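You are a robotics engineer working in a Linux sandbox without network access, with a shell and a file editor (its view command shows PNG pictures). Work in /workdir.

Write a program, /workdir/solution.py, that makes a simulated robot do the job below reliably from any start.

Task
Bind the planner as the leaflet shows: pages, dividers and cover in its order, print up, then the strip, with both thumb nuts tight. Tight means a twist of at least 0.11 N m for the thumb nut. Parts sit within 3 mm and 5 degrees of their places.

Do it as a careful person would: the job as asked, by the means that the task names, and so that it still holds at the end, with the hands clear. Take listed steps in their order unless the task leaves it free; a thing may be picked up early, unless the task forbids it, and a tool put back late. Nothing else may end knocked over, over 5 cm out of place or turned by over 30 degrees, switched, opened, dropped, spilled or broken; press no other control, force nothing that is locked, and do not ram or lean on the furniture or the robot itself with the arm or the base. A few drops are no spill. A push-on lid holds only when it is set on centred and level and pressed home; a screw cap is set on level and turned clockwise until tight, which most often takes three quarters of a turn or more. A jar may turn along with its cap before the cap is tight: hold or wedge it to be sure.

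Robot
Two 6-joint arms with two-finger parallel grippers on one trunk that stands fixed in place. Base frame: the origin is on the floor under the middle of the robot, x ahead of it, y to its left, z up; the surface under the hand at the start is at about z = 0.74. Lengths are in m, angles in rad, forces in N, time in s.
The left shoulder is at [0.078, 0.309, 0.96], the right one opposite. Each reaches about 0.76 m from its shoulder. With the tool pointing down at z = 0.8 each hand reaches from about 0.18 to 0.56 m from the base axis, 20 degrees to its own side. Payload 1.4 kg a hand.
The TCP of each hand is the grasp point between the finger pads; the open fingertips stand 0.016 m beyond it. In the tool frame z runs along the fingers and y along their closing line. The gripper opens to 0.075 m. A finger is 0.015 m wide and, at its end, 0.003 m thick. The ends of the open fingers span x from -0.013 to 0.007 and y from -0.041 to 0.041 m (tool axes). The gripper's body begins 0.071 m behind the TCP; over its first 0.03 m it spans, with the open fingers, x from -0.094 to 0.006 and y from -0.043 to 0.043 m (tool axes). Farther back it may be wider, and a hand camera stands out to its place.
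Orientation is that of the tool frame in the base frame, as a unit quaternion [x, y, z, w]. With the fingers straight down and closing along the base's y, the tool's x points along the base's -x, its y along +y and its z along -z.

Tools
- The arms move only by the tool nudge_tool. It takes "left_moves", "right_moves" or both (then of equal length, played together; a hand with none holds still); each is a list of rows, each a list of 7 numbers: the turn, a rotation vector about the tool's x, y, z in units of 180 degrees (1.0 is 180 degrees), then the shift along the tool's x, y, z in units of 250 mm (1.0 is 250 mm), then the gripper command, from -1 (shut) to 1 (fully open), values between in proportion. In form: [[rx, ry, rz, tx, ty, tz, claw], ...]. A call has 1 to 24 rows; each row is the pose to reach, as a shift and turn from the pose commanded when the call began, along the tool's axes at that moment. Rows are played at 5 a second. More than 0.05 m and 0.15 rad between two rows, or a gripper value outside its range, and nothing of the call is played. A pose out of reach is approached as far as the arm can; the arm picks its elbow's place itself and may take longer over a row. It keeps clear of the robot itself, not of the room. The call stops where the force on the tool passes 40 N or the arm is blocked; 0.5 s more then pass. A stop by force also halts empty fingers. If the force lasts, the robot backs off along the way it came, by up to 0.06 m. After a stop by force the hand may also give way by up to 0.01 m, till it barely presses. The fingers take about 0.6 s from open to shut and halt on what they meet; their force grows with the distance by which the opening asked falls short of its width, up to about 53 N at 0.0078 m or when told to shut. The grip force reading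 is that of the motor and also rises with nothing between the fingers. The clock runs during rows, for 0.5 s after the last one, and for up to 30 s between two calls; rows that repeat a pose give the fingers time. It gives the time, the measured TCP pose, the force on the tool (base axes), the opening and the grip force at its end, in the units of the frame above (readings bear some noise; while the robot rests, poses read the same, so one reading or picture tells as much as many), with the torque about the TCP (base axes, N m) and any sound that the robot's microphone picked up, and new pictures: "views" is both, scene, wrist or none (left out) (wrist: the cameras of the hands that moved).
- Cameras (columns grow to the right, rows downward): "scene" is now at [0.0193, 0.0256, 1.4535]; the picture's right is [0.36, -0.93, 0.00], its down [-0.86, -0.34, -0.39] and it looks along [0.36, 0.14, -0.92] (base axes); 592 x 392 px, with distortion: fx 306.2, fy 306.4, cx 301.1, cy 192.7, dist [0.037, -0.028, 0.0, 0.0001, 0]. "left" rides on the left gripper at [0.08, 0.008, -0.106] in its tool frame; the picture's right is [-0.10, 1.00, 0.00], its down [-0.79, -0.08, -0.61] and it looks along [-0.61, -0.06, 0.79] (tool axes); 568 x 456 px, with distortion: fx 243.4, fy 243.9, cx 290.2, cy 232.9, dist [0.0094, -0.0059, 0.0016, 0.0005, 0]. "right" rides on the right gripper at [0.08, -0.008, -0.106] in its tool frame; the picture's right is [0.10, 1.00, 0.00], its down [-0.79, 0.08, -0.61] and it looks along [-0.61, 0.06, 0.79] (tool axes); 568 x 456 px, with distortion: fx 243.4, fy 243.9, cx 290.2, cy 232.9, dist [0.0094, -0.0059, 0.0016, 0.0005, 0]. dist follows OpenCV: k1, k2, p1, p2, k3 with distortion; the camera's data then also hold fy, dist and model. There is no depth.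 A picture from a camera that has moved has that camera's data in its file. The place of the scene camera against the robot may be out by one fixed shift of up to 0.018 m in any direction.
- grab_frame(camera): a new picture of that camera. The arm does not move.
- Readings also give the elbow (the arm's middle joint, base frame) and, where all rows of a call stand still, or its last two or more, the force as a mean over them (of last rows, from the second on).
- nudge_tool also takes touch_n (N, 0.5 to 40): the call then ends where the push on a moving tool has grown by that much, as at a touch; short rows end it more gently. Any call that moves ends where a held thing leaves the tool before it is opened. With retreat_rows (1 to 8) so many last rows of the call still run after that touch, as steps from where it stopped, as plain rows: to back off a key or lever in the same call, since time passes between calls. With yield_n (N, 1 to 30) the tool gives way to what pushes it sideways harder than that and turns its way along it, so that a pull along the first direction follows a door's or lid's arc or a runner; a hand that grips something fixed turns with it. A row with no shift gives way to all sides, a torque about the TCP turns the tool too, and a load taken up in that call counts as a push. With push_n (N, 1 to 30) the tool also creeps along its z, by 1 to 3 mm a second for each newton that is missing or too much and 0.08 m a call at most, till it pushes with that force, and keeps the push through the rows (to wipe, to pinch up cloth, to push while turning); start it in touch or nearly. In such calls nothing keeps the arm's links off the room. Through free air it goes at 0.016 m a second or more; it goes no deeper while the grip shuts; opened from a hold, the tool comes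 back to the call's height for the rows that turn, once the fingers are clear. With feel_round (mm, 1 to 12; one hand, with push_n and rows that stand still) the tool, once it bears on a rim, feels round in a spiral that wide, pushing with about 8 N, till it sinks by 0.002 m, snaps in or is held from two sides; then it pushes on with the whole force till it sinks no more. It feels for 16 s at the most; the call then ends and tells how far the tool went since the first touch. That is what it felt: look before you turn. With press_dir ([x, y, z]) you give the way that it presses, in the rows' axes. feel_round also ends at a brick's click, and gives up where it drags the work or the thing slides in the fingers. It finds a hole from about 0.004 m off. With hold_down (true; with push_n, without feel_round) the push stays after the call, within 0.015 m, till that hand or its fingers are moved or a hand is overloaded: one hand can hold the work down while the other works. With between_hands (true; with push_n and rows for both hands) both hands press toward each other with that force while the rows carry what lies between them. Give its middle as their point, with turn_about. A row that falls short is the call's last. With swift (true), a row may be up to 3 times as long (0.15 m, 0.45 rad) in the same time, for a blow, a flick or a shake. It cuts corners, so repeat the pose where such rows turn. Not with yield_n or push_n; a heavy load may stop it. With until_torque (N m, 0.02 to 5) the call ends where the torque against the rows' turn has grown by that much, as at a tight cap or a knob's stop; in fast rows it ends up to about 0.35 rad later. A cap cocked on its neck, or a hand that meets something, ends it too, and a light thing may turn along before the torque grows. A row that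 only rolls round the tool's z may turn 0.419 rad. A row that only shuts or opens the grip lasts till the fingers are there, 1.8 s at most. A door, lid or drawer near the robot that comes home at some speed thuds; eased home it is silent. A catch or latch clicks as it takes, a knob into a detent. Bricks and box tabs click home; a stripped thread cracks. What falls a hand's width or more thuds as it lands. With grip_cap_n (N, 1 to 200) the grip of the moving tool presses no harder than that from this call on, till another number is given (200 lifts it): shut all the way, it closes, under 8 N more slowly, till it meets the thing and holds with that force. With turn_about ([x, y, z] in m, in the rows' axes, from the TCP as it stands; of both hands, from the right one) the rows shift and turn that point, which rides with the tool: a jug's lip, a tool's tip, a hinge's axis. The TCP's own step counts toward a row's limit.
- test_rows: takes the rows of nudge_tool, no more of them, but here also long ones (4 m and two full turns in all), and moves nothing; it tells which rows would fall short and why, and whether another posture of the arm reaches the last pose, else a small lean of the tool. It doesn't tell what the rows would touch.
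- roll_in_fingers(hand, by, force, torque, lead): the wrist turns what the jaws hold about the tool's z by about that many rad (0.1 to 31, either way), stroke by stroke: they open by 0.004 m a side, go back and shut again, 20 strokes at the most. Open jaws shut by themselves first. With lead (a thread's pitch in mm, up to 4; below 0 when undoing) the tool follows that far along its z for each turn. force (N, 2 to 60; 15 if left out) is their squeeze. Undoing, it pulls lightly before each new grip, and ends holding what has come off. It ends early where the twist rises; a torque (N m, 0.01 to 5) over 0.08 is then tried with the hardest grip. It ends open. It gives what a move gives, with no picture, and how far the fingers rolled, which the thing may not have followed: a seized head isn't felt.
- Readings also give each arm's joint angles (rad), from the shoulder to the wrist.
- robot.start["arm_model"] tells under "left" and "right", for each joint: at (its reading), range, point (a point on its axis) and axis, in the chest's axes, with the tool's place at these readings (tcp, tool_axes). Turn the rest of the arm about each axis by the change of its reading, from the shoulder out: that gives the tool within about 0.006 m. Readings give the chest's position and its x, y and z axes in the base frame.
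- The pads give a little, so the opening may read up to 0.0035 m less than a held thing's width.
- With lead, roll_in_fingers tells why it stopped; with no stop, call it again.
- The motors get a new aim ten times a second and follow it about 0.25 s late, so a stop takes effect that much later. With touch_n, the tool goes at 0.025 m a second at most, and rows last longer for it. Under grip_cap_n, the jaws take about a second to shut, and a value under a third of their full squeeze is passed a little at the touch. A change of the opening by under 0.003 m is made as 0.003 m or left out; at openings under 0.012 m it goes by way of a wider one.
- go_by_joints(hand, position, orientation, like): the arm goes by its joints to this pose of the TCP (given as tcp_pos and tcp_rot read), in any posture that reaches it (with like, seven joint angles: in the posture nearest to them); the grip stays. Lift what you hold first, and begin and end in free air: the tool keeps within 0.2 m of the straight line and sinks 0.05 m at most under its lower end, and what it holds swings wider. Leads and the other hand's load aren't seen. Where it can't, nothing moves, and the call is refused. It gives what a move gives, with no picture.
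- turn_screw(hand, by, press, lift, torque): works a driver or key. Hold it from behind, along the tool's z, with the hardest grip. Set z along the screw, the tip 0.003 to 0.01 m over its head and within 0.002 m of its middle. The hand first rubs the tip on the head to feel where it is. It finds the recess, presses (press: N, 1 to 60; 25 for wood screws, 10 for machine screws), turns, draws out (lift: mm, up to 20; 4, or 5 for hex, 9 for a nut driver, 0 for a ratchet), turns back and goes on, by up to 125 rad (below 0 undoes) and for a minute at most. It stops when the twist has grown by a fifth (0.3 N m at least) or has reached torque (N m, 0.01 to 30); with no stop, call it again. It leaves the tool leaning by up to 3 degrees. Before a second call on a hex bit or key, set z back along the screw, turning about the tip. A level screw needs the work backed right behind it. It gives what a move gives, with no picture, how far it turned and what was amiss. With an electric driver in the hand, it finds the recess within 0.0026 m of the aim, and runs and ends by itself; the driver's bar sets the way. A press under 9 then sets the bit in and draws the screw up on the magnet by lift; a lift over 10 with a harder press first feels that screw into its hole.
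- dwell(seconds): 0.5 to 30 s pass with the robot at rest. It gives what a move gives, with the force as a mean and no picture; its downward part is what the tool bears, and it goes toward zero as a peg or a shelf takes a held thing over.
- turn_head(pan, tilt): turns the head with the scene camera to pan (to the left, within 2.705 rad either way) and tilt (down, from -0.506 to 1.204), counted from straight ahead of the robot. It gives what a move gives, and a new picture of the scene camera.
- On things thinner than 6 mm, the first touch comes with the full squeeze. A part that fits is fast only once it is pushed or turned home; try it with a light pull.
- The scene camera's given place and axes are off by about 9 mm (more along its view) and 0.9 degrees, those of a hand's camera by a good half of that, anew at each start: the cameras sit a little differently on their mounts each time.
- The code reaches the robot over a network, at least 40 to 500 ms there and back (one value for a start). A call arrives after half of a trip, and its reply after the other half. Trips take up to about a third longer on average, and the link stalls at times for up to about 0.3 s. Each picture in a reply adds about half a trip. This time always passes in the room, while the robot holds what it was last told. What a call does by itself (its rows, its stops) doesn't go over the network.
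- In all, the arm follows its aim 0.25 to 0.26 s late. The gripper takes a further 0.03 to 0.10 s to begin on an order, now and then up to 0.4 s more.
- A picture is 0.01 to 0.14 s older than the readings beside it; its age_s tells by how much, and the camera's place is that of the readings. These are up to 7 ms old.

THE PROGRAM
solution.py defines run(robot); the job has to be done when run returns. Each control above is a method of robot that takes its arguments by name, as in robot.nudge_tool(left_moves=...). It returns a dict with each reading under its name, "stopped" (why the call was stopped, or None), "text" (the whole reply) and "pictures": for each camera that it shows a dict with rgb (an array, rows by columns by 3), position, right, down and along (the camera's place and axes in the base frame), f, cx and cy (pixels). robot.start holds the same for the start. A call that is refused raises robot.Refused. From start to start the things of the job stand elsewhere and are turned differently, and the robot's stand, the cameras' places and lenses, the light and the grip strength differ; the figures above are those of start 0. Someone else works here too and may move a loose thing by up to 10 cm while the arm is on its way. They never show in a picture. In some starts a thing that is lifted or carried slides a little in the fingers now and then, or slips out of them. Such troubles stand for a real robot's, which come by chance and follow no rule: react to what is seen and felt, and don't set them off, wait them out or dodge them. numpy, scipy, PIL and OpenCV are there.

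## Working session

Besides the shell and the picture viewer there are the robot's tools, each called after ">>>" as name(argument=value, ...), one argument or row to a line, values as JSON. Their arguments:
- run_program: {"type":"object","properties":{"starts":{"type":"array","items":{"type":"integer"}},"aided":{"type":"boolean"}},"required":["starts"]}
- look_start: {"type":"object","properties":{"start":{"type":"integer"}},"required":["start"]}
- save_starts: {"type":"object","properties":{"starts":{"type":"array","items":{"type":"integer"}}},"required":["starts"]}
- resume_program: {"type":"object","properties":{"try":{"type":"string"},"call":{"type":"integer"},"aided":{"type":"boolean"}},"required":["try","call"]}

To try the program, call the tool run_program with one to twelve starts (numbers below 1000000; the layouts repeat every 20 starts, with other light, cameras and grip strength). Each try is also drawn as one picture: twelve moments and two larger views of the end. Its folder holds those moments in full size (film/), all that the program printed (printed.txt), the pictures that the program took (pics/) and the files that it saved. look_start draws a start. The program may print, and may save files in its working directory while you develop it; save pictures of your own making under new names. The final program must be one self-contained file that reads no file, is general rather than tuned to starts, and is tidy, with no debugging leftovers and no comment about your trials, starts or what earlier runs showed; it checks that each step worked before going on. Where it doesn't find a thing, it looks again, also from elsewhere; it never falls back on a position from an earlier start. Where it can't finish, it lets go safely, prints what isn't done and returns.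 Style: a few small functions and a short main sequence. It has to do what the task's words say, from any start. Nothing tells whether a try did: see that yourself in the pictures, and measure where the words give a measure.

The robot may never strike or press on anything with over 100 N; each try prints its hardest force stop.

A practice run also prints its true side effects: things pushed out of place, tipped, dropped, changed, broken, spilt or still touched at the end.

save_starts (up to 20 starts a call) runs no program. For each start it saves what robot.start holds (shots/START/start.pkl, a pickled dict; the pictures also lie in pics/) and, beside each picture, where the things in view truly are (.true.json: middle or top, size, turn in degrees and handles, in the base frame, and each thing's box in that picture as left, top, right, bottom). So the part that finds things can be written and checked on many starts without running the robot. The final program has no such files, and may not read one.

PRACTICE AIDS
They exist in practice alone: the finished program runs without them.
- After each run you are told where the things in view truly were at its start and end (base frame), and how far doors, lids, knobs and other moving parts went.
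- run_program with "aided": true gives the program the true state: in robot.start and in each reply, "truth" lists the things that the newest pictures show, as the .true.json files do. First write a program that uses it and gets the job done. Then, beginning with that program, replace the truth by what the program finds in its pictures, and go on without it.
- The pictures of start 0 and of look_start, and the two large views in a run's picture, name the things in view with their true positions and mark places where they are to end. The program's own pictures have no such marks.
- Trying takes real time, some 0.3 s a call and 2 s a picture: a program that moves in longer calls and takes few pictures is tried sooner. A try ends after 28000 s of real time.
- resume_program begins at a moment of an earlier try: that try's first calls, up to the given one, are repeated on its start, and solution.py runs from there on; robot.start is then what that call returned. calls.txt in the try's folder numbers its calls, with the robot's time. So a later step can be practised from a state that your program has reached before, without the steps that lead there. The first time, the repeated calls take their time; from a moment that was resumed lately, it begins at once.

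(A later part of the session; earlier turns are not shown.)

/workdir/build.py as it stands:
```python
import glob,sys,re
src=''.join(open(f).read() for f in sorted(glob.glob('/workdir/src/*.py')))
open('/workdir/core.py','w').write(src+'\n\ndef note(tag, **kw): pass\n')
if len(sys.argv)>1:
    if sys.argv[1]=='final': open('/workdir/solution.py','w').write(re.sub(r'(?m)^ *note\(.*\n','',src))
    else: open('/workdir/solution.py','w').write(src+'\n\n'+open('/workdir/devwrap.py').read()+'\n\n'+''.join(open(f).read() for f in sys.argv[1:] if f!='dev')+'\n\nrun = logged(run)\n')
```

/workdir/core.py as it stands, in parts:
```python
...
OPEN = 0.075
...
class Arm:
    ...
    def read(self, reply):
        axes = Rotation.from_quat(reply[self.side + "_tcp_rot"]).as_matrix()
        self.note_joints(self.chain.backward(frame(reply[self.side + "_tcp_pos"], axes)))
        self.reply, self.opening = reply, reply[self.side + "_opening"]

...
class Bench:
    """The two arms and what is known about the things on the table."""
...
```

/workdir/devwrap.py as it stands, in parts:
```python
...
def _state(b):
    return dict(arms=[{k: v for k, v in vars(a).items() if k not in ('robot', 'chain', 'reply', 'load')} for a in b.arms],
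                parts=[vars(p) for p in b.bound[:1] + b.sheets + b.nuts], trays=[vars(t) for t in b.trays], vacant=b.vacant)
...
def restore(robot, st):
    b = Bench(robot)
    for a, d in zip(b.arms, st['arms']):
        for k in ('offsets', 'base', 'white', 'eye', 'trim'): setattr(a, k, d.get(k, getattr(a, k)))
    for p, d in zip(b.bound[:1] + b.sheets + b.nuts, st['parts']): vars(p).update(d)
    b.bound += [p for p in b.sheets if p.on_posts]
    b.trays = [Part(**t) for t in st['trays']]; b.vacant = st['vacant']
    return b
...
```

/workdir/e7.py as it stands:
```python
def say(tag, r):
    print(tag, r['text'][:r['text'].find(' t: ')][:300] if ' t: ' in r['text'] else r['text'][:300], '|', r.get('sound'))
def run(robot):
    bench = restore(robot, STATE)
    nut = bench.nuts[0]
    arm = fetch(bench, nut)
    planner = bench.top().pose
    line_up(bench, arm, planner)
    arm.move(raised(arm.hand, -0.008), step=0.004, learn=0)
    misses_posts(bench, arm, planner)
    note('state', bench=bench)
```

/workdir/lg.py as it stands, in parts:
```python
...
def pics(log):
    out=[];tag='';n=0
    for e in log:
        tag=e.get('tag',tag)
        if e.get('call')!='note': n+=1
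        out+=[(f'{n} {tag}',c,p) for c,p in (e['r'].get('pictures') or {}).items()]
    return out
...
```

```bash
cd /workdir; cat src/30_arm* src/40_find*
```

```text
# ---------------------------------------------------------------- arms

TIP = frame((0, 0, 0.016))
TIP_MARKS = np.array([(0.0053, y, -0.0007) for y in (-0.0398, 0.0398)])
LEADS = np.array([(-7, -25, -17, -12, -12.5, -9), (7, 20, 13, 9.5, 12.5, 9)]) / 1000
PLAY = np.array([0.003, 0.0015, 0.0003, 0.0008, 0.0014, 0.001])
ENOUGH, AMPLE = 0.04, 0.25


def pointing(yaw, pitch=0.0, roll=0.0):
    """A hand that points down, its camera behind it as seen along the yaw, leaning forward by the pitch."""
    return frame(axes=turn((0, 0, yaw)) @ turn((roll, 0, 0)) @ turn((0, np.pi - pitch, 0)))


class Arm:
    """One arm: what its readings truly mean, and moves that allow for the friction and play in its joints."""

    def __init__(self, robot, side):
        start = robot.start
        self.robot, self.side = robot, side
        self.chain = Chain(start["arm_model"][side], np.array(start["chest position"]))
        self.offsets, self.heading, self.slack, self.joints = np.zeros((4, 6))
        self.trim = np.zeros_like(LEADS)
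        self.base, self.white, self.claw, self.load, self.grasp = np.eye(4), None, OPEN, None, None
        self.read(start)
        self.eye = self.mount = inverse(self.hand_at(self.joints)) @ camera_pose(start["pictures"][side])
        self.rest()

    def read(self, reply):
        axes = Rotation.from_quat(reply[self.side + "_tcp_rot"]).as_matrix()
        self.note_joints(self.chain.backward(frame(reply[self.side + "_tcp_pos"], axes)))
        self.reply, self.opening = reply, reply[self.side + "_opening"]

    def note_joints(self, joints):
        self.slack = np.clip(self.slack + joints - self.joints, -PLAY, PLAY)
        self.joints = joints

    def hand_at(self, joints):
        return self.base @ self.chain.forward(joints + self.offsets) @ TIP

    def joints_for(self, hand):
        return self.chain.backward(inverse(self.base) @ hand @ inverse(TIP)) - self.offsets

    @property
    def hand(self):
        return self.hand_at(self.joints - self.slack)

    @property
    def carried(self):
        return self.hand @ inverse(self.grasp)

    def polar(self, point):
        """Bearing and distance of a point from the arm's first axis."""
        x, y = point[:2] - self.chain.points[0, :2]
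        return np.arctan2(y, x), np.hypot(x, y)

    def spot(self, bearing, distance, z):
        return np.r_[self.chain.points[0, :2] + distance * np.array([np.cos(bearing), np.sin(bearing)]), z]

    def room(self, hand):
        """How far (rad) the pose is from the joints' stops and from bringing the hand or its camera to the body."""
        joints = self.joints_for(hand)
        room = self.chain.room(joints)
        if room < 0 or hand[0, 3] > 0.36:
            return room
        tip = self.chain.forward(joints) @ TIP
        x, y, z = (tip @ self.mount)[:3, 3]
        beam = max(x - 0.2, z - 0.877, abs(y) - 0.465)
        return min(room, 10 * min(beam, self.polar(tip[:3, 3])[1] - 0.185, np.hypot(*tip[:2, 3]) - 0.25))

    def ease(self, hand):
        """The room at the pose and on the way up from it; more than ample counts as ample."""
        room = min(self.room(hand), AMPLE)
        return room if room < 0 else min(room, self.room(raised(hand, max(0.01, CLEAR - hand[2, 3]))))

    def placing(self, part, pose, grasp):
        """The hand's pose that puts the part there with that grasp; a round part is turned to suit the arm."""
        if part.round:
            pose = flat(*pose[:3, 3], self.polar(pose[:3, 3])[0] - yaw_of(grasp @ pointing(0)))
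        return pose @ grasp

    def rest(self):
        """Makes the present pose the aim, after a call that has left the aim unknown."""
        tool = self.chain.forward(self.joints)
        like = self.reply[self.side + "_joint angles"]
        try:
            self.read(self.robot.go_by_joints(hand=self.side, position=tool[:3, 3].tolist(), like=like,
                                              orientation=Rotation.from_matrix(tool[:3, :3]).as_quat().tolist()))
        except self.robot.Refused:
            pass
        self.aim, self.heading = tool, np.zeros(6)

    def play(self, aims, passing=None, **options):
        """Sends the aims to the arm, with rows in between where they lie far apart. Tells whether all were reached."""
        rows = []
        for a, b in zip([self.aim] + aims, aims):
            step = numbers_of(inverse(a) @ b)
            count = int(max(np.linalg.norm(step[:3]) / 0.048, np.linalg.norm(step[3:]) / 0.145)) + 1
            rows += [between(a, b, (k + 1) / count) for k in range(count)]
        for first in range(0, len(rows), 24):
            steps = [numbers_of(inverse(self.aim) @ row) for row in rows[first:first + 24]]
            moves = [[*map(float, s[3:] / np.pi), *map(float, s[:3] / 0.25), 2 * self.claw / OPEN - 1] for s in steps]
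            reply = self.robot.nudge_tool(**{self.side + "_moves": moves}, **options)
            if passing is not None and first + 24 >= len(rows):
                for joints in passing:
                    self.note_joints(joints)
            self.read(reply)
            self.aim = rows[first + len(steps) - 1]
            if reply["stopped"] or "out of reach" in reply["text"]:
                self.rest()
                return False
        return True

    def aim_for(self, motors, heading):
        """The aim that brings the joints there: ahead of each by what its friction holds back on that heading."""
        load = np.clip(self.polar(self.chain.forward(motors)[:3, 3])[1] / 0.4, 0.6, 1.15)
        down, up = LEADS * (1, load, 1, 1, 1, 1) + self.trim
        return self.chain.forward(motors + (up + down + heading * (up - down)) / 2)

    def follow(self, path, hold=4, learn=0.5, **options):
        """Moves through the joint angles and learns from how closely the joints arrive."""
        aims, motors, slack = [], [self.joints], self.slack
        for joints in path:
            slack = np.where(abs(joints + slack - motors[-1]) > 3e-4, np.sign(joints + slack - motors[-1]) * PLAY, slack)
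            motors.append(joints + slack)
            change = motors[-1] - motors[-2]
            self.heading = np.where(abs(change) > 3e-4, np.sign(change), self.heading)
            if not aims:
                aims.append(self.aim_for(motors[0], 0.8 * self.heading))
            aims.append(self.aim_for(motors[-1], self.heading))
        done = self.play(aims + aims[-1:] * hold, passing=motors[:-2] if len(motors) > 5 else None, **options)
        if done and hold > 2:
            lesson = learn * np.clip(motors[-1] - self.joints, -0.008, 0.008)
            self.trim = np.clip(self.trim + lesson * [self.heading < 0, self.heading > 0], -0.015, 0.015)
        return done

    def line(self, start, target, step):
        """Joint angles on the way round the arm's foot to the target, closer together toward the end."""
        ends = []
        for hand in (start, target):
            (bearing, distance), yaw = self.polar(hand[:3, 3]), yaw_of(hand @ pointing(0))
            lean = turn_of(flat(0, 0, 0, -yaw) @ hand @ pointing(0))
            ends.append(np.r_[bearing, distance, hand[2, 3], bearing + wrap(yaw - bearing), lean])
        change = ends[1] - ends[0]
        span = max(np.linalg.norm(change[:3] * (ends[0][1], 1, 1)) / step, np.linalg.norm(change[3:]) / 0.11, 1e-6)
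        left = [k for k in [*np.arange(int(span) + 1, 0, -1) - 0.2, 0.4, 0.2, 0.08] if k < span - 0.05]
        ways = [ends[1] - change * k / span for k in left + [0]]
        return [self.joints_for(frame(self.spot(*w[:3]), turn((0, 0, w[3])) @ turn(w[4:])) @ pointing(0)) for w in ways]

    def move(self, *targets, step=0.03, **options):
        """Moves the hand through the targets."""
        legs = zip((self.hand,) + targets, targets)
        return self.follow([joints for start, target in legs for joints in self.line(start, target, step)], **options)

    def travel(self, target, **options):
        """Goes up clear of the posts, across and down to the target."""
        here = self.hand
        over = [raised(hand, CLEAR - hand[2, 3]) for hand in (here, target) if hand[2, 3] < CLEAR]
        near = apart(here, target) < 0.025 and np.linalg.norm(turn_of(inverse(here) @ target)) < 0.2
        return self.move(*([] if near else over), target, **options)

    def home_in(self, target):
        """Comes down on the target with every joint in motion, which ends most closely where it is meant to."""
        joints = self.joints_for(target)
        back = self.joints_for(raised(target, 0.015)) - joints
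        back = np.where(back < -1e-4, -1, 1) * np.maximum(abs(back), 0.018)
        self.move(self.hand_at(joints + back), hold=1)
        return self.follow([joints + share * back for share in (0.7, 0.45, 0.25, 0.1, 0)])

    def park(self):
        bearing = 0.7 if self.side == "left" else -0.7
        target = frame(self.spot(bearing, 0.28, 0.95)) @ pointing(bearing)
        if np.linalg.norm((self.hand - target)[:3, 3]) > 0.03:
            self.travel(target, hold=1, step=0.04)

    def relax(self):
        """Takes the lead off the joints, so that they do not creep on."""
        self.heading = np.zeros(6)
        self.play([self.aim_for(self.joints, self.heading)])

    def grip(self, opening, **options):
        self.claw = opening
        self.play([self.aim] * 3, **options)

    def look(self):
        """A new picture of the hand's camera, with the hand itself masked."""
        shot = self.robot.grab_frame(camera=self.side)["pictures"][self.side]
        picture = Picture(shot, self.hand @ self.eye, self.white)
        for corners in (finger_corners(1, self.opening), finger_corners(-1, self.opening), PALM):
            picture.hide(apply(self.hand, corners))
        return picture

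    def view(self, point, height, yaw=0.0, pitch=0.1, roll=0.0):
        """A pose in reach from which the camera, that high over the point, sees it clear of the fingers; or None."""
        for share, more in itertools.product((1, 0.5, 0), (0, 0.12, -0.12, 0.25, -0.25, 0.4, 0.55)):
            axes = pointing(self.polar(point)[0] + share * yaw, min(pitch + more, 0.7), roll)[:3, :3]
            ray = axes @ (-0.25, 0, 1)
            hand = frame(point + ray * height / ray[2] - axes @ self.eye[:3, 3], axes)
            hand[2, 3] = max(hand[2, 3], CLEAR)
            if self.room(hand) > 0.08:
                return hand
        return None


def fit_arm(arm, views, tips, lens, height):
    """Fits the joints' offsets and the camera's place so that all views agree on one level part at that height."""
    def use(x):
        arm.offsets, arm.eye, arm.base = np.r_[0, x[:5]], arm.mount @ step_of(x[5:11]), frame((0, 0, x[11]))

    def misses(x):
        use(x)
        lens.pose, spot = arm.eye, inverse(flat(x[12], x[13], height, x[14]))
        errors = [numbers_of(spot @ arm.hand_at(joints) @ arm.eye @ seen) for joints, seen in views]
        errors = np.ravel(errors / spreads(0.0007, 0.0007, 0.006, 0.0025))
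        errors = np.r_[errors, [] if tips is None else (lens.project(TIP_MARKS) - tips).ravel() / 0.4]
        return np.r_[np.arcsinh(errors / 2) * 2, x[:12] / np.repeat([0.04, 0.006, 0.01, 0.003], [5, 3, 3, 1])]

    last = arm.hand_at(views[-1][0]) @ arm.eye @ views[-1][1]
    use(least_squares(misses, np.r_[np.zeros(12), last[:2, 3], yaw_of(last)], x_scale=0.01).x)
    drift = np.mean([(arm.hand_at(joints) - arm.chain.forward(joints) @ TIP)[:2, 3] for joints, _ in views], 0)
    arm.base[:2, 3] = -drift


VIEWS = [(0.21, 0, 0.15, 0), (0.24, 0.6, 0.0, 0.15), (0.17, 1.1, 0.35, -0.2), (0.19, 0.4, 0.5, 0.25),
         (0.17, 0, -0.1, -0.25), (0.25, -0.3, 0.45, -0.1), (0.18, -1.1, 0.1, 0.25), (0.21, -0.7, 0.4, -0.25),
         (0.16, -0.2, 0.25, 0.1), (0.19, 0.3, 0.1, -0.1)]


def calibrate(arm, part):
    """Looks at one resting part from many sides to learn where the hand and its camera truly are."""
    views, brightest, height = [], 0, part.pose[2, 3]
    for above, yaw, pitch, roll in VIEWS:
        middle = part.pose[:3, 3]
        hand = arm.view(middle, above, yaw, pitch, roll)
        if hand is None or not arm.move(hand):
            continue
        picture = arm.look()
        brightest = np.maximum(brightest, picture.rgb.max(2))
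        _, rough = find_shapes(picture, part, middle[:2], 0.12, height)[0]
        pose, share = fit_part(picture, part, same_way_round(rough, part.pose), spreads(0.01, 0.01, 0.06, 0.1))
        note('cal', share=share, pose=pose)
        if share > 0.8:
            views.append((arm.joints - arm.slack, inverse(picture.pose) @ pose))
            fit_arm(arm, views, None, picture, height)
            part.pose = levelled(arm.hand @ arm.eye @ views[-1][1], height)
    if len(views) < 4:
        return False
    picture.pose = arm.eye
    tips = np.array([find_tip(brightest, near) for near in picture.project(TIP_MARKS)])
    fit_arm(arm, views, tips, picture, height)
    note('calibrated', side=arm.side, views=len(views), offsets=arm.offsets, base=arm.base, eye=arm.eye)
    return True


# ---------------------------------------------------------------- finding things

LOOKOUTS = {"left": [(0.29, 0.5), (0.49, 0.5), (0.49, 0.22), (0.29, 0.22)],
            "right": [(0.29, -0.22), (0.49, -0.22), (0.49, 0.02), (0.29, 0.02)]}


class Bench:
    """The two arms and what is known about the things on the table."""

    def __init__(self, robot):
        self.arms = [Arm(robot, side) for side in LOOKOUTS]
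        colours = ("green", "yellow", "pink")
        self.blocks = [Part(colour + " pages", "pale " + colour, 0.008) for colour in colours]
        self.dividers = [Part(colour + " divider", colour, 0.002) for colour in colours]
        self.sheets = [*itertools.chain(*zip(self.blocks, self.dividers)), Part("front cover", "purple", 0.002, printed=True),
                       Part("strip", "wood", 0.005, width=0.018, hole_y=0.0)]
        self.nuts = [Part("thumb nut", "brass", NUT_HEIGHT, 0.02, 0.02, 0.01, 0.0, post) for post in (-HOLE_X, HOLE_X)]
        self.bound = [Part("back cover", "purple", 0.0025, on_posts=True)]
        self.trays, self.vacant = [], []

    def loose(self):
        return [part for part in self.sheets + self.nuts if not part.on_posts]

    def top(self):
        """The topmost sheet on the posts; its pose stands for the whole planner."""
        return self.bound[-1]

    def planner(self):
        """The planner with all that is on it, as a block that reaches up to the posts' tips."""
        top = self.top()
        PLANNER.pose = levelled(top.pose @ frame((0, top.hole_y - HOLE_Y, 0)), POST_TOP + 0.008)
        return PLANNER

    def level(self, part):
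        """The height at which the part's top face is looked for."""
        if part in self.bound:
            return TABLE + sum(under.thick for under in self.bound[:self.bound.index(part) + 1])
        return part.thick + (TABLE + 0.002 if part.round else RAILS)

    def use(self, arm):
        for other in self.arms:
            if other is not arm:
                other.park()
        return arm


def matches(picture, part, middle, radius, z, count=1):
    """Where the part may lie within the radius, best first, as (quality, pose)."""
    found = []
    for score, pose in find_shapes(picture, part, middle[:2], radius, z, count):
        if score < 0.33:
            break
        if part.round:
            pose, share = fit_part(picture, part, pose, spreads(0.01, 0.0005, 0.001, 0.001), reaches=(6, 3))
            found.append((share * (score - 0.1), pose))
            continue
        pose, share = fit_part(picture, part, pose, spreads(0.01, 0.008, 0.03, 0.05), reaches=(10, 5, 3))
        if share < 0.5 or part.tint == "purple" and shows_print(picture, part, pose) != part.printed:
            continue
        if part.on_posts and part.name != "back cover":
            found.append((share * score, same_way_round(pose, part.pose)))
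            continue
        marks, pose = max(((hole_marks(picture, part, p), p) for p in (pose, pose @ HALF_TURN)), key=lambda m: m[0])
        found.append((share * score * np.clip(0.5 + 4 * marks, 0.5, 1), pose))
    return sorted([match for match in found if match[0] > 0.3], key=lambda match: -match[0])


def survey(bench, shift=0.0):
    """Pictures of the whole table, taken by both hands from above."""
    pictures = []
    for arm in bench.arms:
        for x, y in LOOKOUTS[bench.use(arm).side]:
            hand = arm.view(np.array((x + shift, y + shift, TABLE)), 0.31, 8 * shift, 0.1 + 0.15 * (x > 0.4))
            if hand is not None:
                arm.travel(hand, step=0.04)
                pictures.append(arm.look())
    return pictures


def hints(bench, pictures, part):
    """The distinct places where the pictures seem to show the part, best first."""
    found, places = [], []
    for picture in pictures:
        ray = picture.pose[:3, :3] @ (0, -0.3, 1)
        middle = picture.pose[:3, 3] + ray * (TABLE - picture.pose[2, 3]) / ray[2]
        found += matches(picture, part, middle, 0.26, bench.level(part), 2 + part.round)
    for _, pose in sorted(found, key=lambda match: -match[0]):
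        if all(apart(pose, place) > 0.03 for place in places):
            places.append(pose)
    note('hints', name=part.name, found=found)
    return places


def inspect(bench, part, hint, arm=None):
    """Takes a close look at the place. Tells whether the part is there or nearby, and notes its pose."""
    arm = bench.use(arm or min(bench.arms, key=lambda a: a.polar(hint[:3, 3])[1]))
    for _ in range(2):
        hand = arm.view(hint[:3, 3], 0.19)
        if hand is None:
            return False
        arm.travel(hand)
        picture = arm.look()
        if part.width < 0.03 and not part.on_posts:
            picture.hide(box(bench.planner().pose, PLANNER))
        found = [pose for quality, pose in matches(picture, part, hint[:3, 3], 0.12, bench.level(part), 2) if quality > 0.4]
        note('inspect', name=part.name, side=arm.side, hint=hint, found=found)
        if not found:
            return False
        part.pose = min(found, key=lambda pose: apart(pose, hint))
        if apart(part.pose, hint) < 0.03:
            break
        hint = part.pose
    return True


def locate(bench, part, arm=None):
    """Looks for the part where it was, then all over the table, then from other sides."""
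    if part.pose is not None and inspect(bench, part, part.pose, arm):
        return
    for shift in (0.0, 0.05, -0.05):
        if any(inspect(bench, part, hint) for hint in hints(bench, survey(bench, shift), part)[:4]):
            return
    raise Missing(f"the {part.name} was not found")


def calibrate_on(bench, arm, parts):
    """Calibrates the arm on whichever of the parts it sees best."""
    for bearing in (0.4, 0.0, 0.8, -0.4):
        middle = bench.use(arm).spot(bearing, 0.35, TABLE)
        arm.travel(arm.view(middle, 0.33), step=0.04)
        picture = arm.look()
        picture.white = picture.find_white()
        found = [(quality - 2 * abs(arm.polar(pose[:3, 3])[1] - 0.36), part, pose) for part in parts
                 for quality, pose in matches(picture, part, middle, 0.25, bench.level(part)) if quality > 0.45]
        if found:
            _, part, pose = max(found, key=lambda match: match[0])
            part.pose, arm.white = levelled(pose, bench.level(part)), picture.white
            if calibrate(arm, part):
                return
    raise Missing(f"the {arm.side} hand's camera could not be calibrated")


def take_stock(bench):
    """Calibrates both arms and finds the parts and their trays."""
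    for arm, parts in zip(bench.arms, (bench.blocks, bench.dividers)):
        calibrate_on(bench, arm, parts)
    pictures = survey(bench)
    for part in bench.bound + bench.sheets:
        part.pose = next(iter(hints(bench, pictures, part)), None)
    for nut, pose in zip(bench.nuts, hints(bench, pictures, bench.nuts[0])):
        nut.pose = pose
    for part in bench.bound + bench.sheets + bench.nuts:
        if part.pose is None:
            locate(bench, part)
    for parts in (bench.blocks, bench.dividers):
        x, y, yaw = np.median([(*part.pose[:2, 3], yaw_of(part.pose)) for part in parts], 0)
        bench.trays.append(Part("tray", "grey", 0.012, 0.3, 0.28, pose=flat(x, y, RAILS, yaw) @ frame((0.056, 0, 0))))
```

```bash
cd /workdir; cat src/50_plan* src/60_handle*
```

```text
# ---------------------------------------------------------------- planning

def grasps(part, threading):
    """Ways to hold the part, as (awkwardness, hand's pose in the part's frame with the fingertips at its top face)."""
    if part.round:
        return [(0.1 * abs(pitch), flat(0, 0, 0.006 * np.sin(abs(pitch)), yaw) @ pointing(0, pitch))
                for yaw in np.radians(range(0, 360, 15)) for pitch in ([0] if threading else [0, -0.15, 0.2, 0.4, 0.55])]
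    ways = list(itertools.product((0.022, 0.0, -0.022), (0.26, 0.14, 0.4, 0.0), [0]))
    if not threading:
        leans = [s * lean for lean in (0.05, 0.09, 0.12, 0.15, 0.21, 0.27) if lean * part.width < 0.009 for s in (1, -1)]
        ways += itertools.product([0.025], (0.14, 0.26, 0.4, 0.52, 0.65), [0] + leans)
    return [(0.15 * abs(pitch - 0.26) + abs(nearer - 0.022) + 0.3 * abs(lean) + (80 * lean * part.width) ** 2,
             flat(0, 0, 0, flip) @ frame((-nearer, 0, 0.006 * np.sin(pitch))) @ pointing(0, pitch, lean))
            for nearer, pitch, lean in ways for flip in (0, np.pi)]


def grasp_depth(bench, part):
    """How far below the part's top face the fingertips go, unless the table stops them."""
    if part.on_posts:
        return bench.level(part) - TABLE + 0.003
    return part.thick + (0.001 if 0.004 < part.thick < 0.01 else 0.004)


def obstacles(bench, part):
    return [other for other in bench.loose() if other is not part] + ([] if part.on_posts else [bench.planner()])


def crowding(bench, part, hand):
    """A demerit for open fingers that would come down on a tray's rim or on something beside a nut."""
    if not part.round:
        return 0
    tips = [(x, s * y, 0) for x in np.linspace(-0.014, 0.006, 5) for y in (0.015, 0.019, 0.023) for s in (1, -1)]
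    points = apply(hand, tips)
    gaps = [abs(beyond(tray, tray.pose, points) + 0.003) - 0.003 for tray in bench.trays]
    gaps += [beyond(other, other.pose, points) for other in obstacles(bench, part)]
    return 30 * np.clip(0.008 - np.min(gaps, 0), 0, 0.012).mean()


def holds(bench, part, pose, threading):
    """The arms and grasps that can take the part from that pose, as (ease, awkwardness, arm, grasp)."""
    low = raised(pose, -grasp_depth(bench, part))
    options = [(arm.ease(low @ grasp), cost, arm, grasp) for cost, grasp in grasps(part, threading) for arm in bench.arms]
    options = [(ease, cost + crowding(bench, part, low @ grasp), arm, grasp)
               for ease, cost, arm, grasp in options if ease > ENOUGH]
    return sorted(options, key=lambda option: option[1] - option[0])


def best_hold(part, options, goal):
    """Of the holds, the best (merit, arm, grasp) that also reaches the goal; without one, the arm is None."""
    best = (-np.inf, None, None)
    for ease, cost, arm, grasp in options:
        if ease - cost > best[0]:
            ease = min(ease, arm.ease(arm.placing(part, goal, grasp)))
            if ease > ENOUGH and ease - cost > best[0]:
                best = (ease - cost, arm, grasp)
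    return best


def over_posts(bench, part, planner=None):
    """The part's pose with its holes on the posts and its underside at their tips."""
    top = bench.top()
    return (top.pose if planner is None else planner) @ frame(
        (part.post, top.hole_y - part.hole_y, POST_TOP - bench.level(top) + part.thick))


def clearance(bench, part, pose):
    """How far the part at that pose would be from the trays and from everything else."""
    points = apply(pose, rim(part)[0][::4])
    return min(beyond(other, other.pose, points).min() for other in bench.trays + obstacles(bench, part))


def table_spots(bench, part, yaws):
    """Free poses for the part on the cloth between the trays, each with a demerit for being cramped."""
    middle = (bench.trays[0].pose[:3, 3] + bench.trays[1].pose[:3, 3]) / 2
    poses = [flat(middle[0] + x, middle[1] + y, part.pose[2, 3], yaw) for x in np.arange(-0.09, 0.1, 0.03)
             for y in np.arange(-0.12, 0.13, 0.03) for yaw in ([0] if part.round else yaws)]
    spots = [(clearance(bench, part, pose), pose) for pose in poses]
    return [(4 * max(0, 0.04 - free), pose) for free, pose in spots if free > 0.015]


def work_pose(bench):
    """Where the planner should lie so that the arms can bring as much as possible straight to its posts."""
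    top = bench.top()
    options = {part: holds(bench, part, part.pose, True) for part in bench.loose() if not part.round}
    options = {part: ways for part, ways in options.items() if ways}

    def merit(demerit, pose):
        sheets = [max(best_hold(part, ways, over_posts(bench, part, pose))[0], -0.1) for part, ways in options.items()]
        posts = [max(arm.ease(frame(post) @ pointing(arm.polar(post)[0])) for arm in bench.arms)
                 for post in apply(levelled(pose, POST_TOP), holes(top))]
        return np.mean(sheets or 0) + 0.3 * min(sheets or [0]) + min(min(posts), 0.15) - demerit

    here = (2 * max(0, 0.02 - clearance(bench, top, top.pose)) - 0.04, top.pose)
    return max([here] + table_spots(bench, top, np.radians(range(0, 360, 15))), key=lambda spot: merit(*spot))[1]


def stopover(bench, part, goal, threading):
    """A free pose on the way, to which one hold brings the part and from which another reaches the goal."""
    if part.round:
        spots = [(0.12, levelled(pose, TRAY + part.thick)) for pose in bench.vacant[:6]]
    else:
        spots = [(0, levelled(pose, RAILS + part.thick) @ flip) for pose in bench.vacant * (not part.on_posts)
                 for flip in (np.eye(4), HALF_TURN)]
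    spots += [(0.1 + demerit, levelled(pose, part.pose[2, 3] if part.on_posts else TABLE + part.thick))
              for demerit, pose in table_spots(bench, part, np.radians(range(0, 360, 30)))]
    first, second = holds(bench, part, part.pose, False), holds(bench, part, goal, threading)
    best = (-np.inf, None)
    for demerit, pose in sorted(spots, key=lambda spot: spot[0]):
        if (merit := best_hold(part, first, pose)[0] - demerit) + AMPLE > best[0]:
            best = max(best, (merit + best_hold(part, second, pose)[0], pose), key=lambda spot: spot[0])
    if best[1] is None:
        raise Missing(f"the {part.name} is out of reach")
    return best[1]


# ---------------------------------------------------------------- handling

def sight(picture, part, radius=0.0):
    """Measures the resting part afresh."""
    pose = part.pose
    if radius:
        _, found = find_shapes(picture, part, pose[:2, 3], radius, pose[2, 3])[0]
        pose = same_way_round(found, pose) @ inverse(levelled(pose)) @ pose
    spread = spreads(0.01, 0.0005, 0.001, 0.001) if part.round else spreads(0.01, 0.004, 0.01, 0.05)
    pose, share = fit_part(picture, part, pose, spread, reaches=(12, 6, 3))
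    note('sight', name=part.name, share=share, pose=pose, was=part.pose)
    if share < 0.55:
        raise Trouble(f"could not make out the {part.name}")
    part.pose = pose if tilt_of(pose) > 0.05 else flat(*pose[:3, 3], yaw_of(part.pose if part.round else pose))


def holds_load(arm):
    return arm.load is not None and abs(arm.opening - arm.load.width) < 0.0045


def check_hold(arm):
    if not holds_load(arm):
        raise Trouble(f"lost hold of the {arm.load.name}")


def reach_around(bench, arm, part, grasp):
    """Lowers the open fingers on both sides of the part till they are deep enough or stand on the table."""
    depth, push = grasp_depth(bench, part), 0.0
    for _ in range(5):
        arm.move(raised(part.pose @ grasp, -depth - push), step=0.008, learn=0)
        if part.round:
            part.pose = raised(part.pose, arm.hand[2, 3] - (part.pose @ grasp)[2, 3] + part.thick)
        sight(arm.look(), part)
        miss = apply(inverse(part.pose), arm.hand[:3, 3]) - grasp[:3, 3]
        note('grasp', name=part.name, miss=miss, depth=depth)
        if abs(miss[:2]).max() > (0.003 if part.round else 0.004):
            arm.move(raised(part.pose @ grasp, 0.008))
            push = 0.0
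        elif -miss[2] > depth - 0.002:
            return arm.relax() if -miss[2] > depth - 0.0005 else None
        elif push and -miss[2] > 0.7 * part.thick - 0.001:
            return None
        else:
            push += min(depth + miss[2], 0.004)
    raise Trouble(f"could not get the fingers round the {part.name}")


def pick_up(bench, arm, part, grasp):
    """Takes hold of the part, looking again at each stage of the way down."""
    bench.use(arm).claw = min(OPEN, part.width + (0.011 if part.round else 0.02))
    for height, radius in ((0.045, 0.03), (0.008, 0)):
        if arm.room(raised(part.pose @ grasp, height)) < 0 or not arm.travel(raised(part.pose @ grasp, height)):
            raise Trouble(f"could not reach the {part.name}")
        sight(arm.look(), part, radius)
    reach_around(bench, arm, part, grasp)
    arm.grip(0.0, grip_cap_n=10)
    note('gripped', name=part.name, opening=arm.opening)
    held = inverse(arm.hand) @ part.pose
    held[1, 3] = 0
    arm.load, arm.grasp = part, inverse(held)
    check_hold(arm)


def holding(arm, pose):
    """The hand's pose that brings its load to that pose."""
    return arm.placing(arm.load, pose, arm.grasp)


def carry(arm, pose):
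    reached = arm.travel(holding(arm, pose), step=0.025)
    check_hold(arm)
    if not reached:
        raise Trouble(f"was stopped while carrying the {arm.load.name}")


def measure_load(arm):
    """Measures how the part sits in the hand. Gives the picture, with the part masked."""
    part, picture = arm.load, arm.look()
    check_hold(arm)
    spread = spreads(0.004, 0.0003, 0.001, 0.001) if part.round else spreads(0.004, 0.004, 0.08, 0.04)
    pose, share = fit_part(picture, part, arm.carried, spread, reaches=(16, 10, 6, 3))
    note('load', name=part.name, share=share, slip=numbers_of(inverse(arm.carried) @ pose))
    if share < 0.55:
        raise Trouble(f"could not make out the {part.name} in the hand")
    arm.grasp = inverse(pose) @ arm.hand
    picture.hide(box(pose, part), 2)
    return picture


def rise(arm):
    arm.move(raised(arm.hand, max(0.01, CLEAR + 0.005 - arm.hand[2, 3])), step=0.012)


def let_go(arm):
    """Opens the hand a little and draws it straight up."""
    arm.grip(min(OPEN, arm.opening + 0.013))
    arm.load = None
    rise(arm)


def set_down(arm, pose):
    """Lays the held part down at that pose."""
    carry(arm, raised(pose, 0.012))
    arm.move(holding(arm, raised(pose, -0.003)), step=0.005, learn=0)
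    arm.load.pose = pose
    let_go(arm)


def shift(bench, part, goal):
    """Moves the part to the goal with one hold."""
    _, arm, grasp = best_hold(part, holds(bench, part, part.pose, False), goal)
    if arm is None:
        raise Trouble(f"found no way to move the {part.name}")
    pick_up(bench, arm, part, grasp)
    set_down(arm, goal)
    locate(bench, part, arm)


def hold_for(bench, part, goal, threading):
    """The arm and grasp that take the part to the goal, after laying it down elsewhere first if need be."""
    for _ in range(3):
        _, arm, grasp = best_hold(part, holds(bench, part, part.pose, threading), goal)
        if arm is not None:
            return arm, grasp
        shift(bench, part, stopover(bench, part, goal, threading))
    raise Trouble(f"found no way to reach the {part.name}")


def settle_planner(bench):
    """Moves the planner to where both arms can work on it, unless it lies well."""
    top = bench.top()
    locate(bench, top)
    goal = work_pose(bench)
    note('work', pose=goal, was=top.pose)
    if goal is not top.pose:
        hold_for(bench, top, goal, False)
        shift(bench, top, goal)


# ---------------------------------------------------------------- binding

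def measure_planner(bench, arm, part, grasp):
    """Measures the planner with the empty hand, from where it is going to hold the part over the posts."""
    def hover(height):
        return arm.placing(part, raised(over_posts(bench, part), height - part.thick), grasp)

    bench.use(arm).claw = OPEN
    arm.travel(hover(0.04))
    try:
        sight(arm.look(), bench.top(), 0.03)
    except Trouble:
        locate(bench, bench.top())
        raise
    arm.home_in(hover(0.001))
    sight(arm.look(), bench.top())


def misses_posts(bench, arm, planner):
    """From one picture: how far each hole's lower mouth is from its post's tip, in the planner's axes."""
    picture, top, part = measure_load(arm), bench.top(), arm.load
    pose, share = fit_part(picture, top, planner, spreads(0.0007, 0.0003, 0.001, 0.002), reaches=(4,))
    note('planner', share=share, moved=numbers_of(inverse(planner) @ pose))
    top.pose = levelled(pose) if share > 0.5 else planner
    misses = apply(inverse(over_posts(bench, part)) @ arm.carried, holes(part)) - holes(part)
    note('misses', misses=misses)
    return misses


def line_up(bench, arm, planner):
    """Brings the held part's holes just over the posts."""
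    carry(arm, raised(over_posts(bench, arm.load, planner), 0.018))
    misses_posts(bench, arm, planner)
    for tries in range(7):
        arm.home_in(holding(arm, raised(over_posts(bench, arm.load), 0.002)))
        if np.linalg.norm(misses_posts(bench, arm, planner)[:, :2], axis=1).max() < 0.0007 + 0.0002 * tries:
            return


def thread(bench, arm):
    """Slides the held sheet down the posts and lets go of it just over the others."""
    part, planner = arm.load, bench.top().pose
    for _ in range(3):
        line_up(bench, arm, planner)
        arm.move(raised(arm.hand, -0.009), step=0.005, learn=0)
        if misses_posts(bench, arm, planner)[:, 2].max() < -0.003:
            break
        arm.move(raised(arm.hand, 0.018), step=0.008, hold=1)
    else:
        raise Trouble(f"could not get the {part.name} on the posts")
    seat = raised(over_posts(bench, part), bench.level(bench.top()) - POST_TOP)
    arm.move(holding(arm, raised(seat, max(-arm.grasp[2, 3] - part.thick + 0.001, 0.002))), step=0.006, learn=0)
    if misses_posts(bench, arm, planner)[:, 2].max() > -0.004:
        raise Trouble(f"could not slide the {part.name} down the posts")
    if part.pose[2, 3] - part.thick > RAILS - 0.006:
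        bench.vacant.append(part.pose)
    part.pose = seat
    let_go(arm)


def check_seat(arm, part):
    """Sees that the sheet lies flat where it was let go."""
    for _ in range(3):
        pose, share = fit_part(arm.look(), part, part.pose, spreads(0.005, 0.004, 0.03, 0.05))
        miss = numbers_of(inverse(part.pose) @ pose)
        note('seat', name=part.name, share=share, miss=miss)
        if share > 0.55 and (abs(miss) < spreads(0.012, 0.004, 0.05, 0.15)).all():
            part.pose = levelled(pose)
            return
        arm.move(raised(arm.hand, 0.02))
    raise Trouble(f"could not seat the {part.name}")


def fetch(bench, part):
    """Finds the part and takes it in a way that suits the posts. Gives the arm."""
    locate(bench, part)
    if part.round or beyond(PLANNER, bench.planner().pose, apply(part.pose, rim(part)[0])).min() < 0:
        shift(bench, part, stopover(bench, part, over_posts(bench, part), True))
    arm, grasp = hold_for(bench, part, over_posts(bench, part), True)
    measure_planner(bench, arm, part, grasp)
    pick_up(bench, arm, part, grasp)
    return arm


def bind(bench, part):
    """Puts one sheet on the posts."""
    arm = fetch(bench, part)
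    thread(bench, arm)
    check_seat(arm, part)
    part.on_posts = True
    bench.bound.append(part)


def recover(bench):
    """After a mishap: lays back what is still held and lifts the open hands."""
    for arm in bench.arms:
        if holds_load(arm):
            rise(arm)
            try:
                set_down(arm, arm.load.pose)
            except Trouble as trouble:
                print(trouble)
        if arm.load is not None:
            arm.load.pose = levelled(arm.carried, arm.load.pose[2, 3])
        if arm.load is not None or arm.hand[2, 3] < CLEAR:
            let_go(arm)
        arm.claw = OPEN


def insist(bench, step, *parts):
    """Does the step, and starts it afresh if something goes wrong."""
    for _ in range(6):
        try:
            return step(bench, *parts)
        except Trouble as trouble:
            print(trouble)
            note('trouble', name=str(trouble))
            recover(bench)
    raise Missing("a step failed again and again")


def run(robot):
    bench = Bench(robot)
    take_stock(bench)
    insist(bench, settle_planner)
    for part in bench.sheets:
        note('state', bench=bench)
        insist(bench, bind, part)
    note('state', bench=bench)
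    for arm in bench.arms:
        arm.park()
```

```bash
cd /workdir; python3 - <<'E'
s=open('devwrap.py').read()
s=s.replace("""    b = Bench(robot)
    for a, d in zip(b.arms, st['arms']):
        for k in ('offsets', 'base', 'white', 'eye', 'trim'): setattr(a, k, d.get(k, getattr(a, k)))
""","""    st0 = dict(robot.start); pics = {}
    for side in ('left', 'right'):
        r = robot.grab_frame(camera=side); pics[side] = r['pictures'][side]
    st0['pictures'] = pics
    if 'arm_model' not in st0: print('no arm_model', list(st0))
    robot.start = st0
    b = Bench(robot)
    for a, d in zip(b.arms, st['arms']):
        for k in ('offsets', 'base', 'white', 'eye', 'trim'): setattr(a, k, d.get(k, getattr(a, k)))
        a.claw = a.opening
""")
open('devwrap.py','w').write(s)
E
python3 build.py e_state.py e7.py; ls runs | tail -12; cat tr.py
```

```text
018_start7
019_start0
019_start12
019_start14
019_start17
019_start3
019_start4
019_start5
019_start7
020_start5
021_start5
022_start17
# trace of a run: python3 tr.py RUN [from_call [to_call]] [tags]
import sys,lg,numpy as np
from core import *
np.set_printoptions(precision=1, suppress=True, linewidth=200)
def P(p): return '(%.0f %.0f %.1f %.0fd)'%(p[0,3]*1e3,p[1,3]*1e3,(p[2,3]-.74)*1e3,np.degrees(yaw_of(p)))
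def fmt(k,v):
    if k in('bench','eye','hand'): return ''
    if isinstance(v,np.ndarray): return f'{k}='+(P(v) if v.shape==(4,4) else ' '.join('%.1f'%x for x in v.ravel()*1e3))
    if isinstance(v,list): return f'{k}='+' '.join(P(x) if isinstance(x,np.ndarray) else '%.2f'%x[0] if isinstance(x,tuple) else str(x) for x in v[:4])
    if isinstance(v,(float,np.floating)): return f'{k}=%.3g'%v
    return f'{v}' if k in('name','side') else f'{k}={v}'
def trace(run,a=0,b=10**6,tags=None):
    st,log=lg.load(run,False); n=0; npic=0
    for e in log:
        if e['call']!='note':
            n+=1; r=e['r']; npic+=len(r.get('pictures') or {})
            if a<=n<=b and (r.get('stopped') or e.get('refused') or 'out of reach' in r.get('text','') or e['call'] not in('nudge_tool','grab_frame','go_by_joints')):
                print(n,e['call'],'!!',r.get('stopped'),e.get('refused',''),r.get('text','')[:200].replace('\n',' '))
        elif a<=n<=b and (e['tag'] in tags if tags else e['tag'] not in('cal',)):
            print(f'{n}#{npic-1}',e['tag'],' '.join(fmt(k,v) for k,v in e['kw'].items()))
if __name__=='__main__':
    nums=[int(x) for x in sys.argv[2:] if x.isdigit()]; tags=[x for x in sys.argv[2:] if not x.isdigit()]
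    trace(sys.argv[1],*nums,tags=tags)
```

>>> resume_program(
  try="019_start17",
  call=400,
  aided=true,
)

```text
start 17: the program ran to its end; ended at 985 s after 5 calls; force stops 0; side effects: none; picture: runs/023_start17/film.png
truly, at the start (base frame, m): planner back cover middle [0.383, 0.189, 0.764], turned 137.0 degrees; green page block middle [0.304, 0.507, 0.756], turned 9.0 degrees; green divider middle [0.295, -0.156, 0.753], turned -4.0 degrees; yellow page block middle [0.317, 0.42, 0.756], turned 9.0 degrees; yellow divider middle [0.307, 0.02, 0.753], turned -4.0 degrees; pink page block middle [0.29, 0.594, 0.756], turned 9.0 degrees; pink divider middle [0.301, -0.068, 0.753], turned -4.0 degrees; planner front cover middle [0.452, 0.53, 0.753], turned -81.0 degrees; binding strip middle [0.445, -0.128, 0.754], turned -94.0 degrees; thumb nut middle [0.432, -0.015, 0.751], turned -94.0 degrees; thumb nut middle [0.472, 0.002, 0.751], turned -174.0 degrees; brown divider tray middle [0.353, -0.072, 0.746], turned -94.0 degrees; grey page tray middle [0.358, 0.515, 0.746], turned -81.0 degrees
truly, at the end (base frame, m): planner back cover middle [0.258, 0.195, 0.764], turned -106.0 degrees; green page block middle [0.258, 0.194, 0.747], turned -106.0 degrees; green divider middle [0.256, 0.189, 0.752], turned -106.0 degrees; yellow page block middle [0.257, 0.194, 0.757], turned -106.0 degrees; yellow divider middle [0.255, 0.189, 0.762], turned -106.0 degrees; pink page block middle [0.257, 0.194, 0.767], turned -106.0 degrees; pink divider middle [0.256, 0.19, 0.772], turned -106.0 degrees; planner front cover middle [0.258, 0.196, 0.774], turned -106.0 degrees; binding strip middle [0.274, 0.189, 0.778], turned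 74.0 degrees; thumb nut middle [0.435, -0.016, 0.751], turned -94.0 degrees; thumb nut middle [0.474, 0.001, 0.751], turned -174.0 degrees; grey page tray middle [0.358, 0.515, 0.746], turned -81.0 degrees
run:1340 > fetch:1207 > locate:836 > inspect:819 > travel:624 > move:617 > follow:595 > play:567 > call:1305 > call:67 > _answer:53 Refused('1.0026666666666668 is not a number from -1 to 1')
calls 5 cpu 0
```

```bash
cd /workdir; python3 - <<'E'
s=open('devwrap.py').read()
s=s.replace("        a.claw = a.opening\n","        a.claw = min(OPEN, a.opening)\n        if d.get('held') is not None: a.load, a.grasp, a.claw = (b.bound[:1] + b.sheets + b.nuts)[d['held']], d['grasp'], 0.0\n")
s=s.replace("""arms=[{k: v for k, v in vars(a).items() if k not in ('robot', 'chain', 'reply', 'load')} for a in b.arms],""","""arms=[dict({k: v for k, v in vars(a).items() if k not in ('robot', 'chain', 'reply', 'load')}, held=None if a.load is None else (b.bound[:1] + b.sheets + b.nuts).index(a.load)) for a in b.arms],""")
open('devwrap.py','w').write(s)
E
python3 build.py e_state.py e7.py
```

```text
(no output)
```

>>> resume_program(
  try="019_start17",
  call=400,
  aided=true,
)

```text
start 17: the program ran to its end; ended at 1102 s after 54 calls; force stops 0; side effects: none; picture: runs/024_start17/film.png
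truly, at the start (base frame, m): planner back cover middle [0.383, 0.189, 0.764], turned 137.0 degrees; green page block middle [0.304, 0.507, 0.756], turned 9.0 degrees; green divider middle [0.295, -0.156, 0.753], turned -4.0 degrees; yellow page block middle [0.317, 0.42, 0.756], turned 9.0 degrees; yellow divider middle [0.307, 0.02, 0.753], turned -4.0 degrees; pink page block middle [0.29, 0.594, 0.756], turned 9.0 degrees; pink divider middle [0.301, -0.068, 0.753], turned -4.0 degrees; planner front cover middle [0.452, 0.53, 0.753], turned -81.0 degrees; binding strip middle [0.445, -0.128, 0.754], turned -94.0 degrees; thumb nut middle [0.432, -0.015, 0.751], turned -94.0 degrees; thumb nut middle [0.472, 0.002, 0.751], turned -174.0 degrees; brown divider tray middle [0.353, -0.072, 0.746], turned -94.0 degrees; grey page tray middle [0.358, 0.515, 0.746], turned -81.0 degrees
truly, at the end (base frame, m): planner back cover middle [0.258, 0.195, 0.764], turned -106.0 degrees; green page block middle [0.258, 0.194, 0.747], turned -106.0 degrees; green divider middle [0.256, 0.189, 0.752], turned -106.0 degrees; yellow page block middle [0.257, 0.194, 0.757], turned -106.0 degrees; yellow divider middle [0.255, 0.189, 0.762], turned -106.0 degrees; pink page block middle [0.257, 0.194, 0.767], turned -106.0 degrees; pink divider middle [0.256, 0.19, 0.772], turned -106.0 degrees; planner front cover middle [0.258, 0.196, 0.774], turned -106.0 degrees; binding strip middle [0.274, 0.189, 0.778], turned 74.0 degrees; thumb nut middle [0.325, 0.131, 0.747], turned -171.0 degrees; thumb nut middle [0.475, 0.001, 0.751], turned -174.0 degrees; brown divider tray middle [0.357, -0.073, 0.746], turned -94.0 degrees; planner leaflet middle [0.643, 0.226, 0.873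], turned -91.0 degrees; lilac notebook middle [0.824, -0.131, 0.753], turned 4.0 degrees; lilac notebook cover middle [0.825, -0.131, 0.767], turned to -0.0 degrees (shut 0.0, open 185.0); pink notebook middle [0.848, -0.137, 0.904], turned -2.0 degrees
truly, parts that move: lilac notebook cover turns from 0 (shut) to 185 (open) degrees: -0 at the start, -0 to -0 on the way, -0 at the end; three-sticker case lid turns from 0 (shut) to 175 (open) degrees: -0 at the start, -0 to -0 on the way, -0 at the end; pink notebook cover turns from 0 (shut) to 185 (open) degrees: -0 at the start, -0 to -0 on the way, -0 at the end; four-sticker case lid turns from 0 (shut) to 175 (open) degrees: -0 at the start, -0 to -0 on the way, -0 at the end; four-sticker case catch turns from 0 (shut) to 80 (open) degrees: -0 at the start, -0 to -0 on the way, -0 at the end
run:1341 > fetch:1212 > pick_up:1046 > sight:1005 Trouble('could not make out the thumb nut')
calls 54 cpu 6
```

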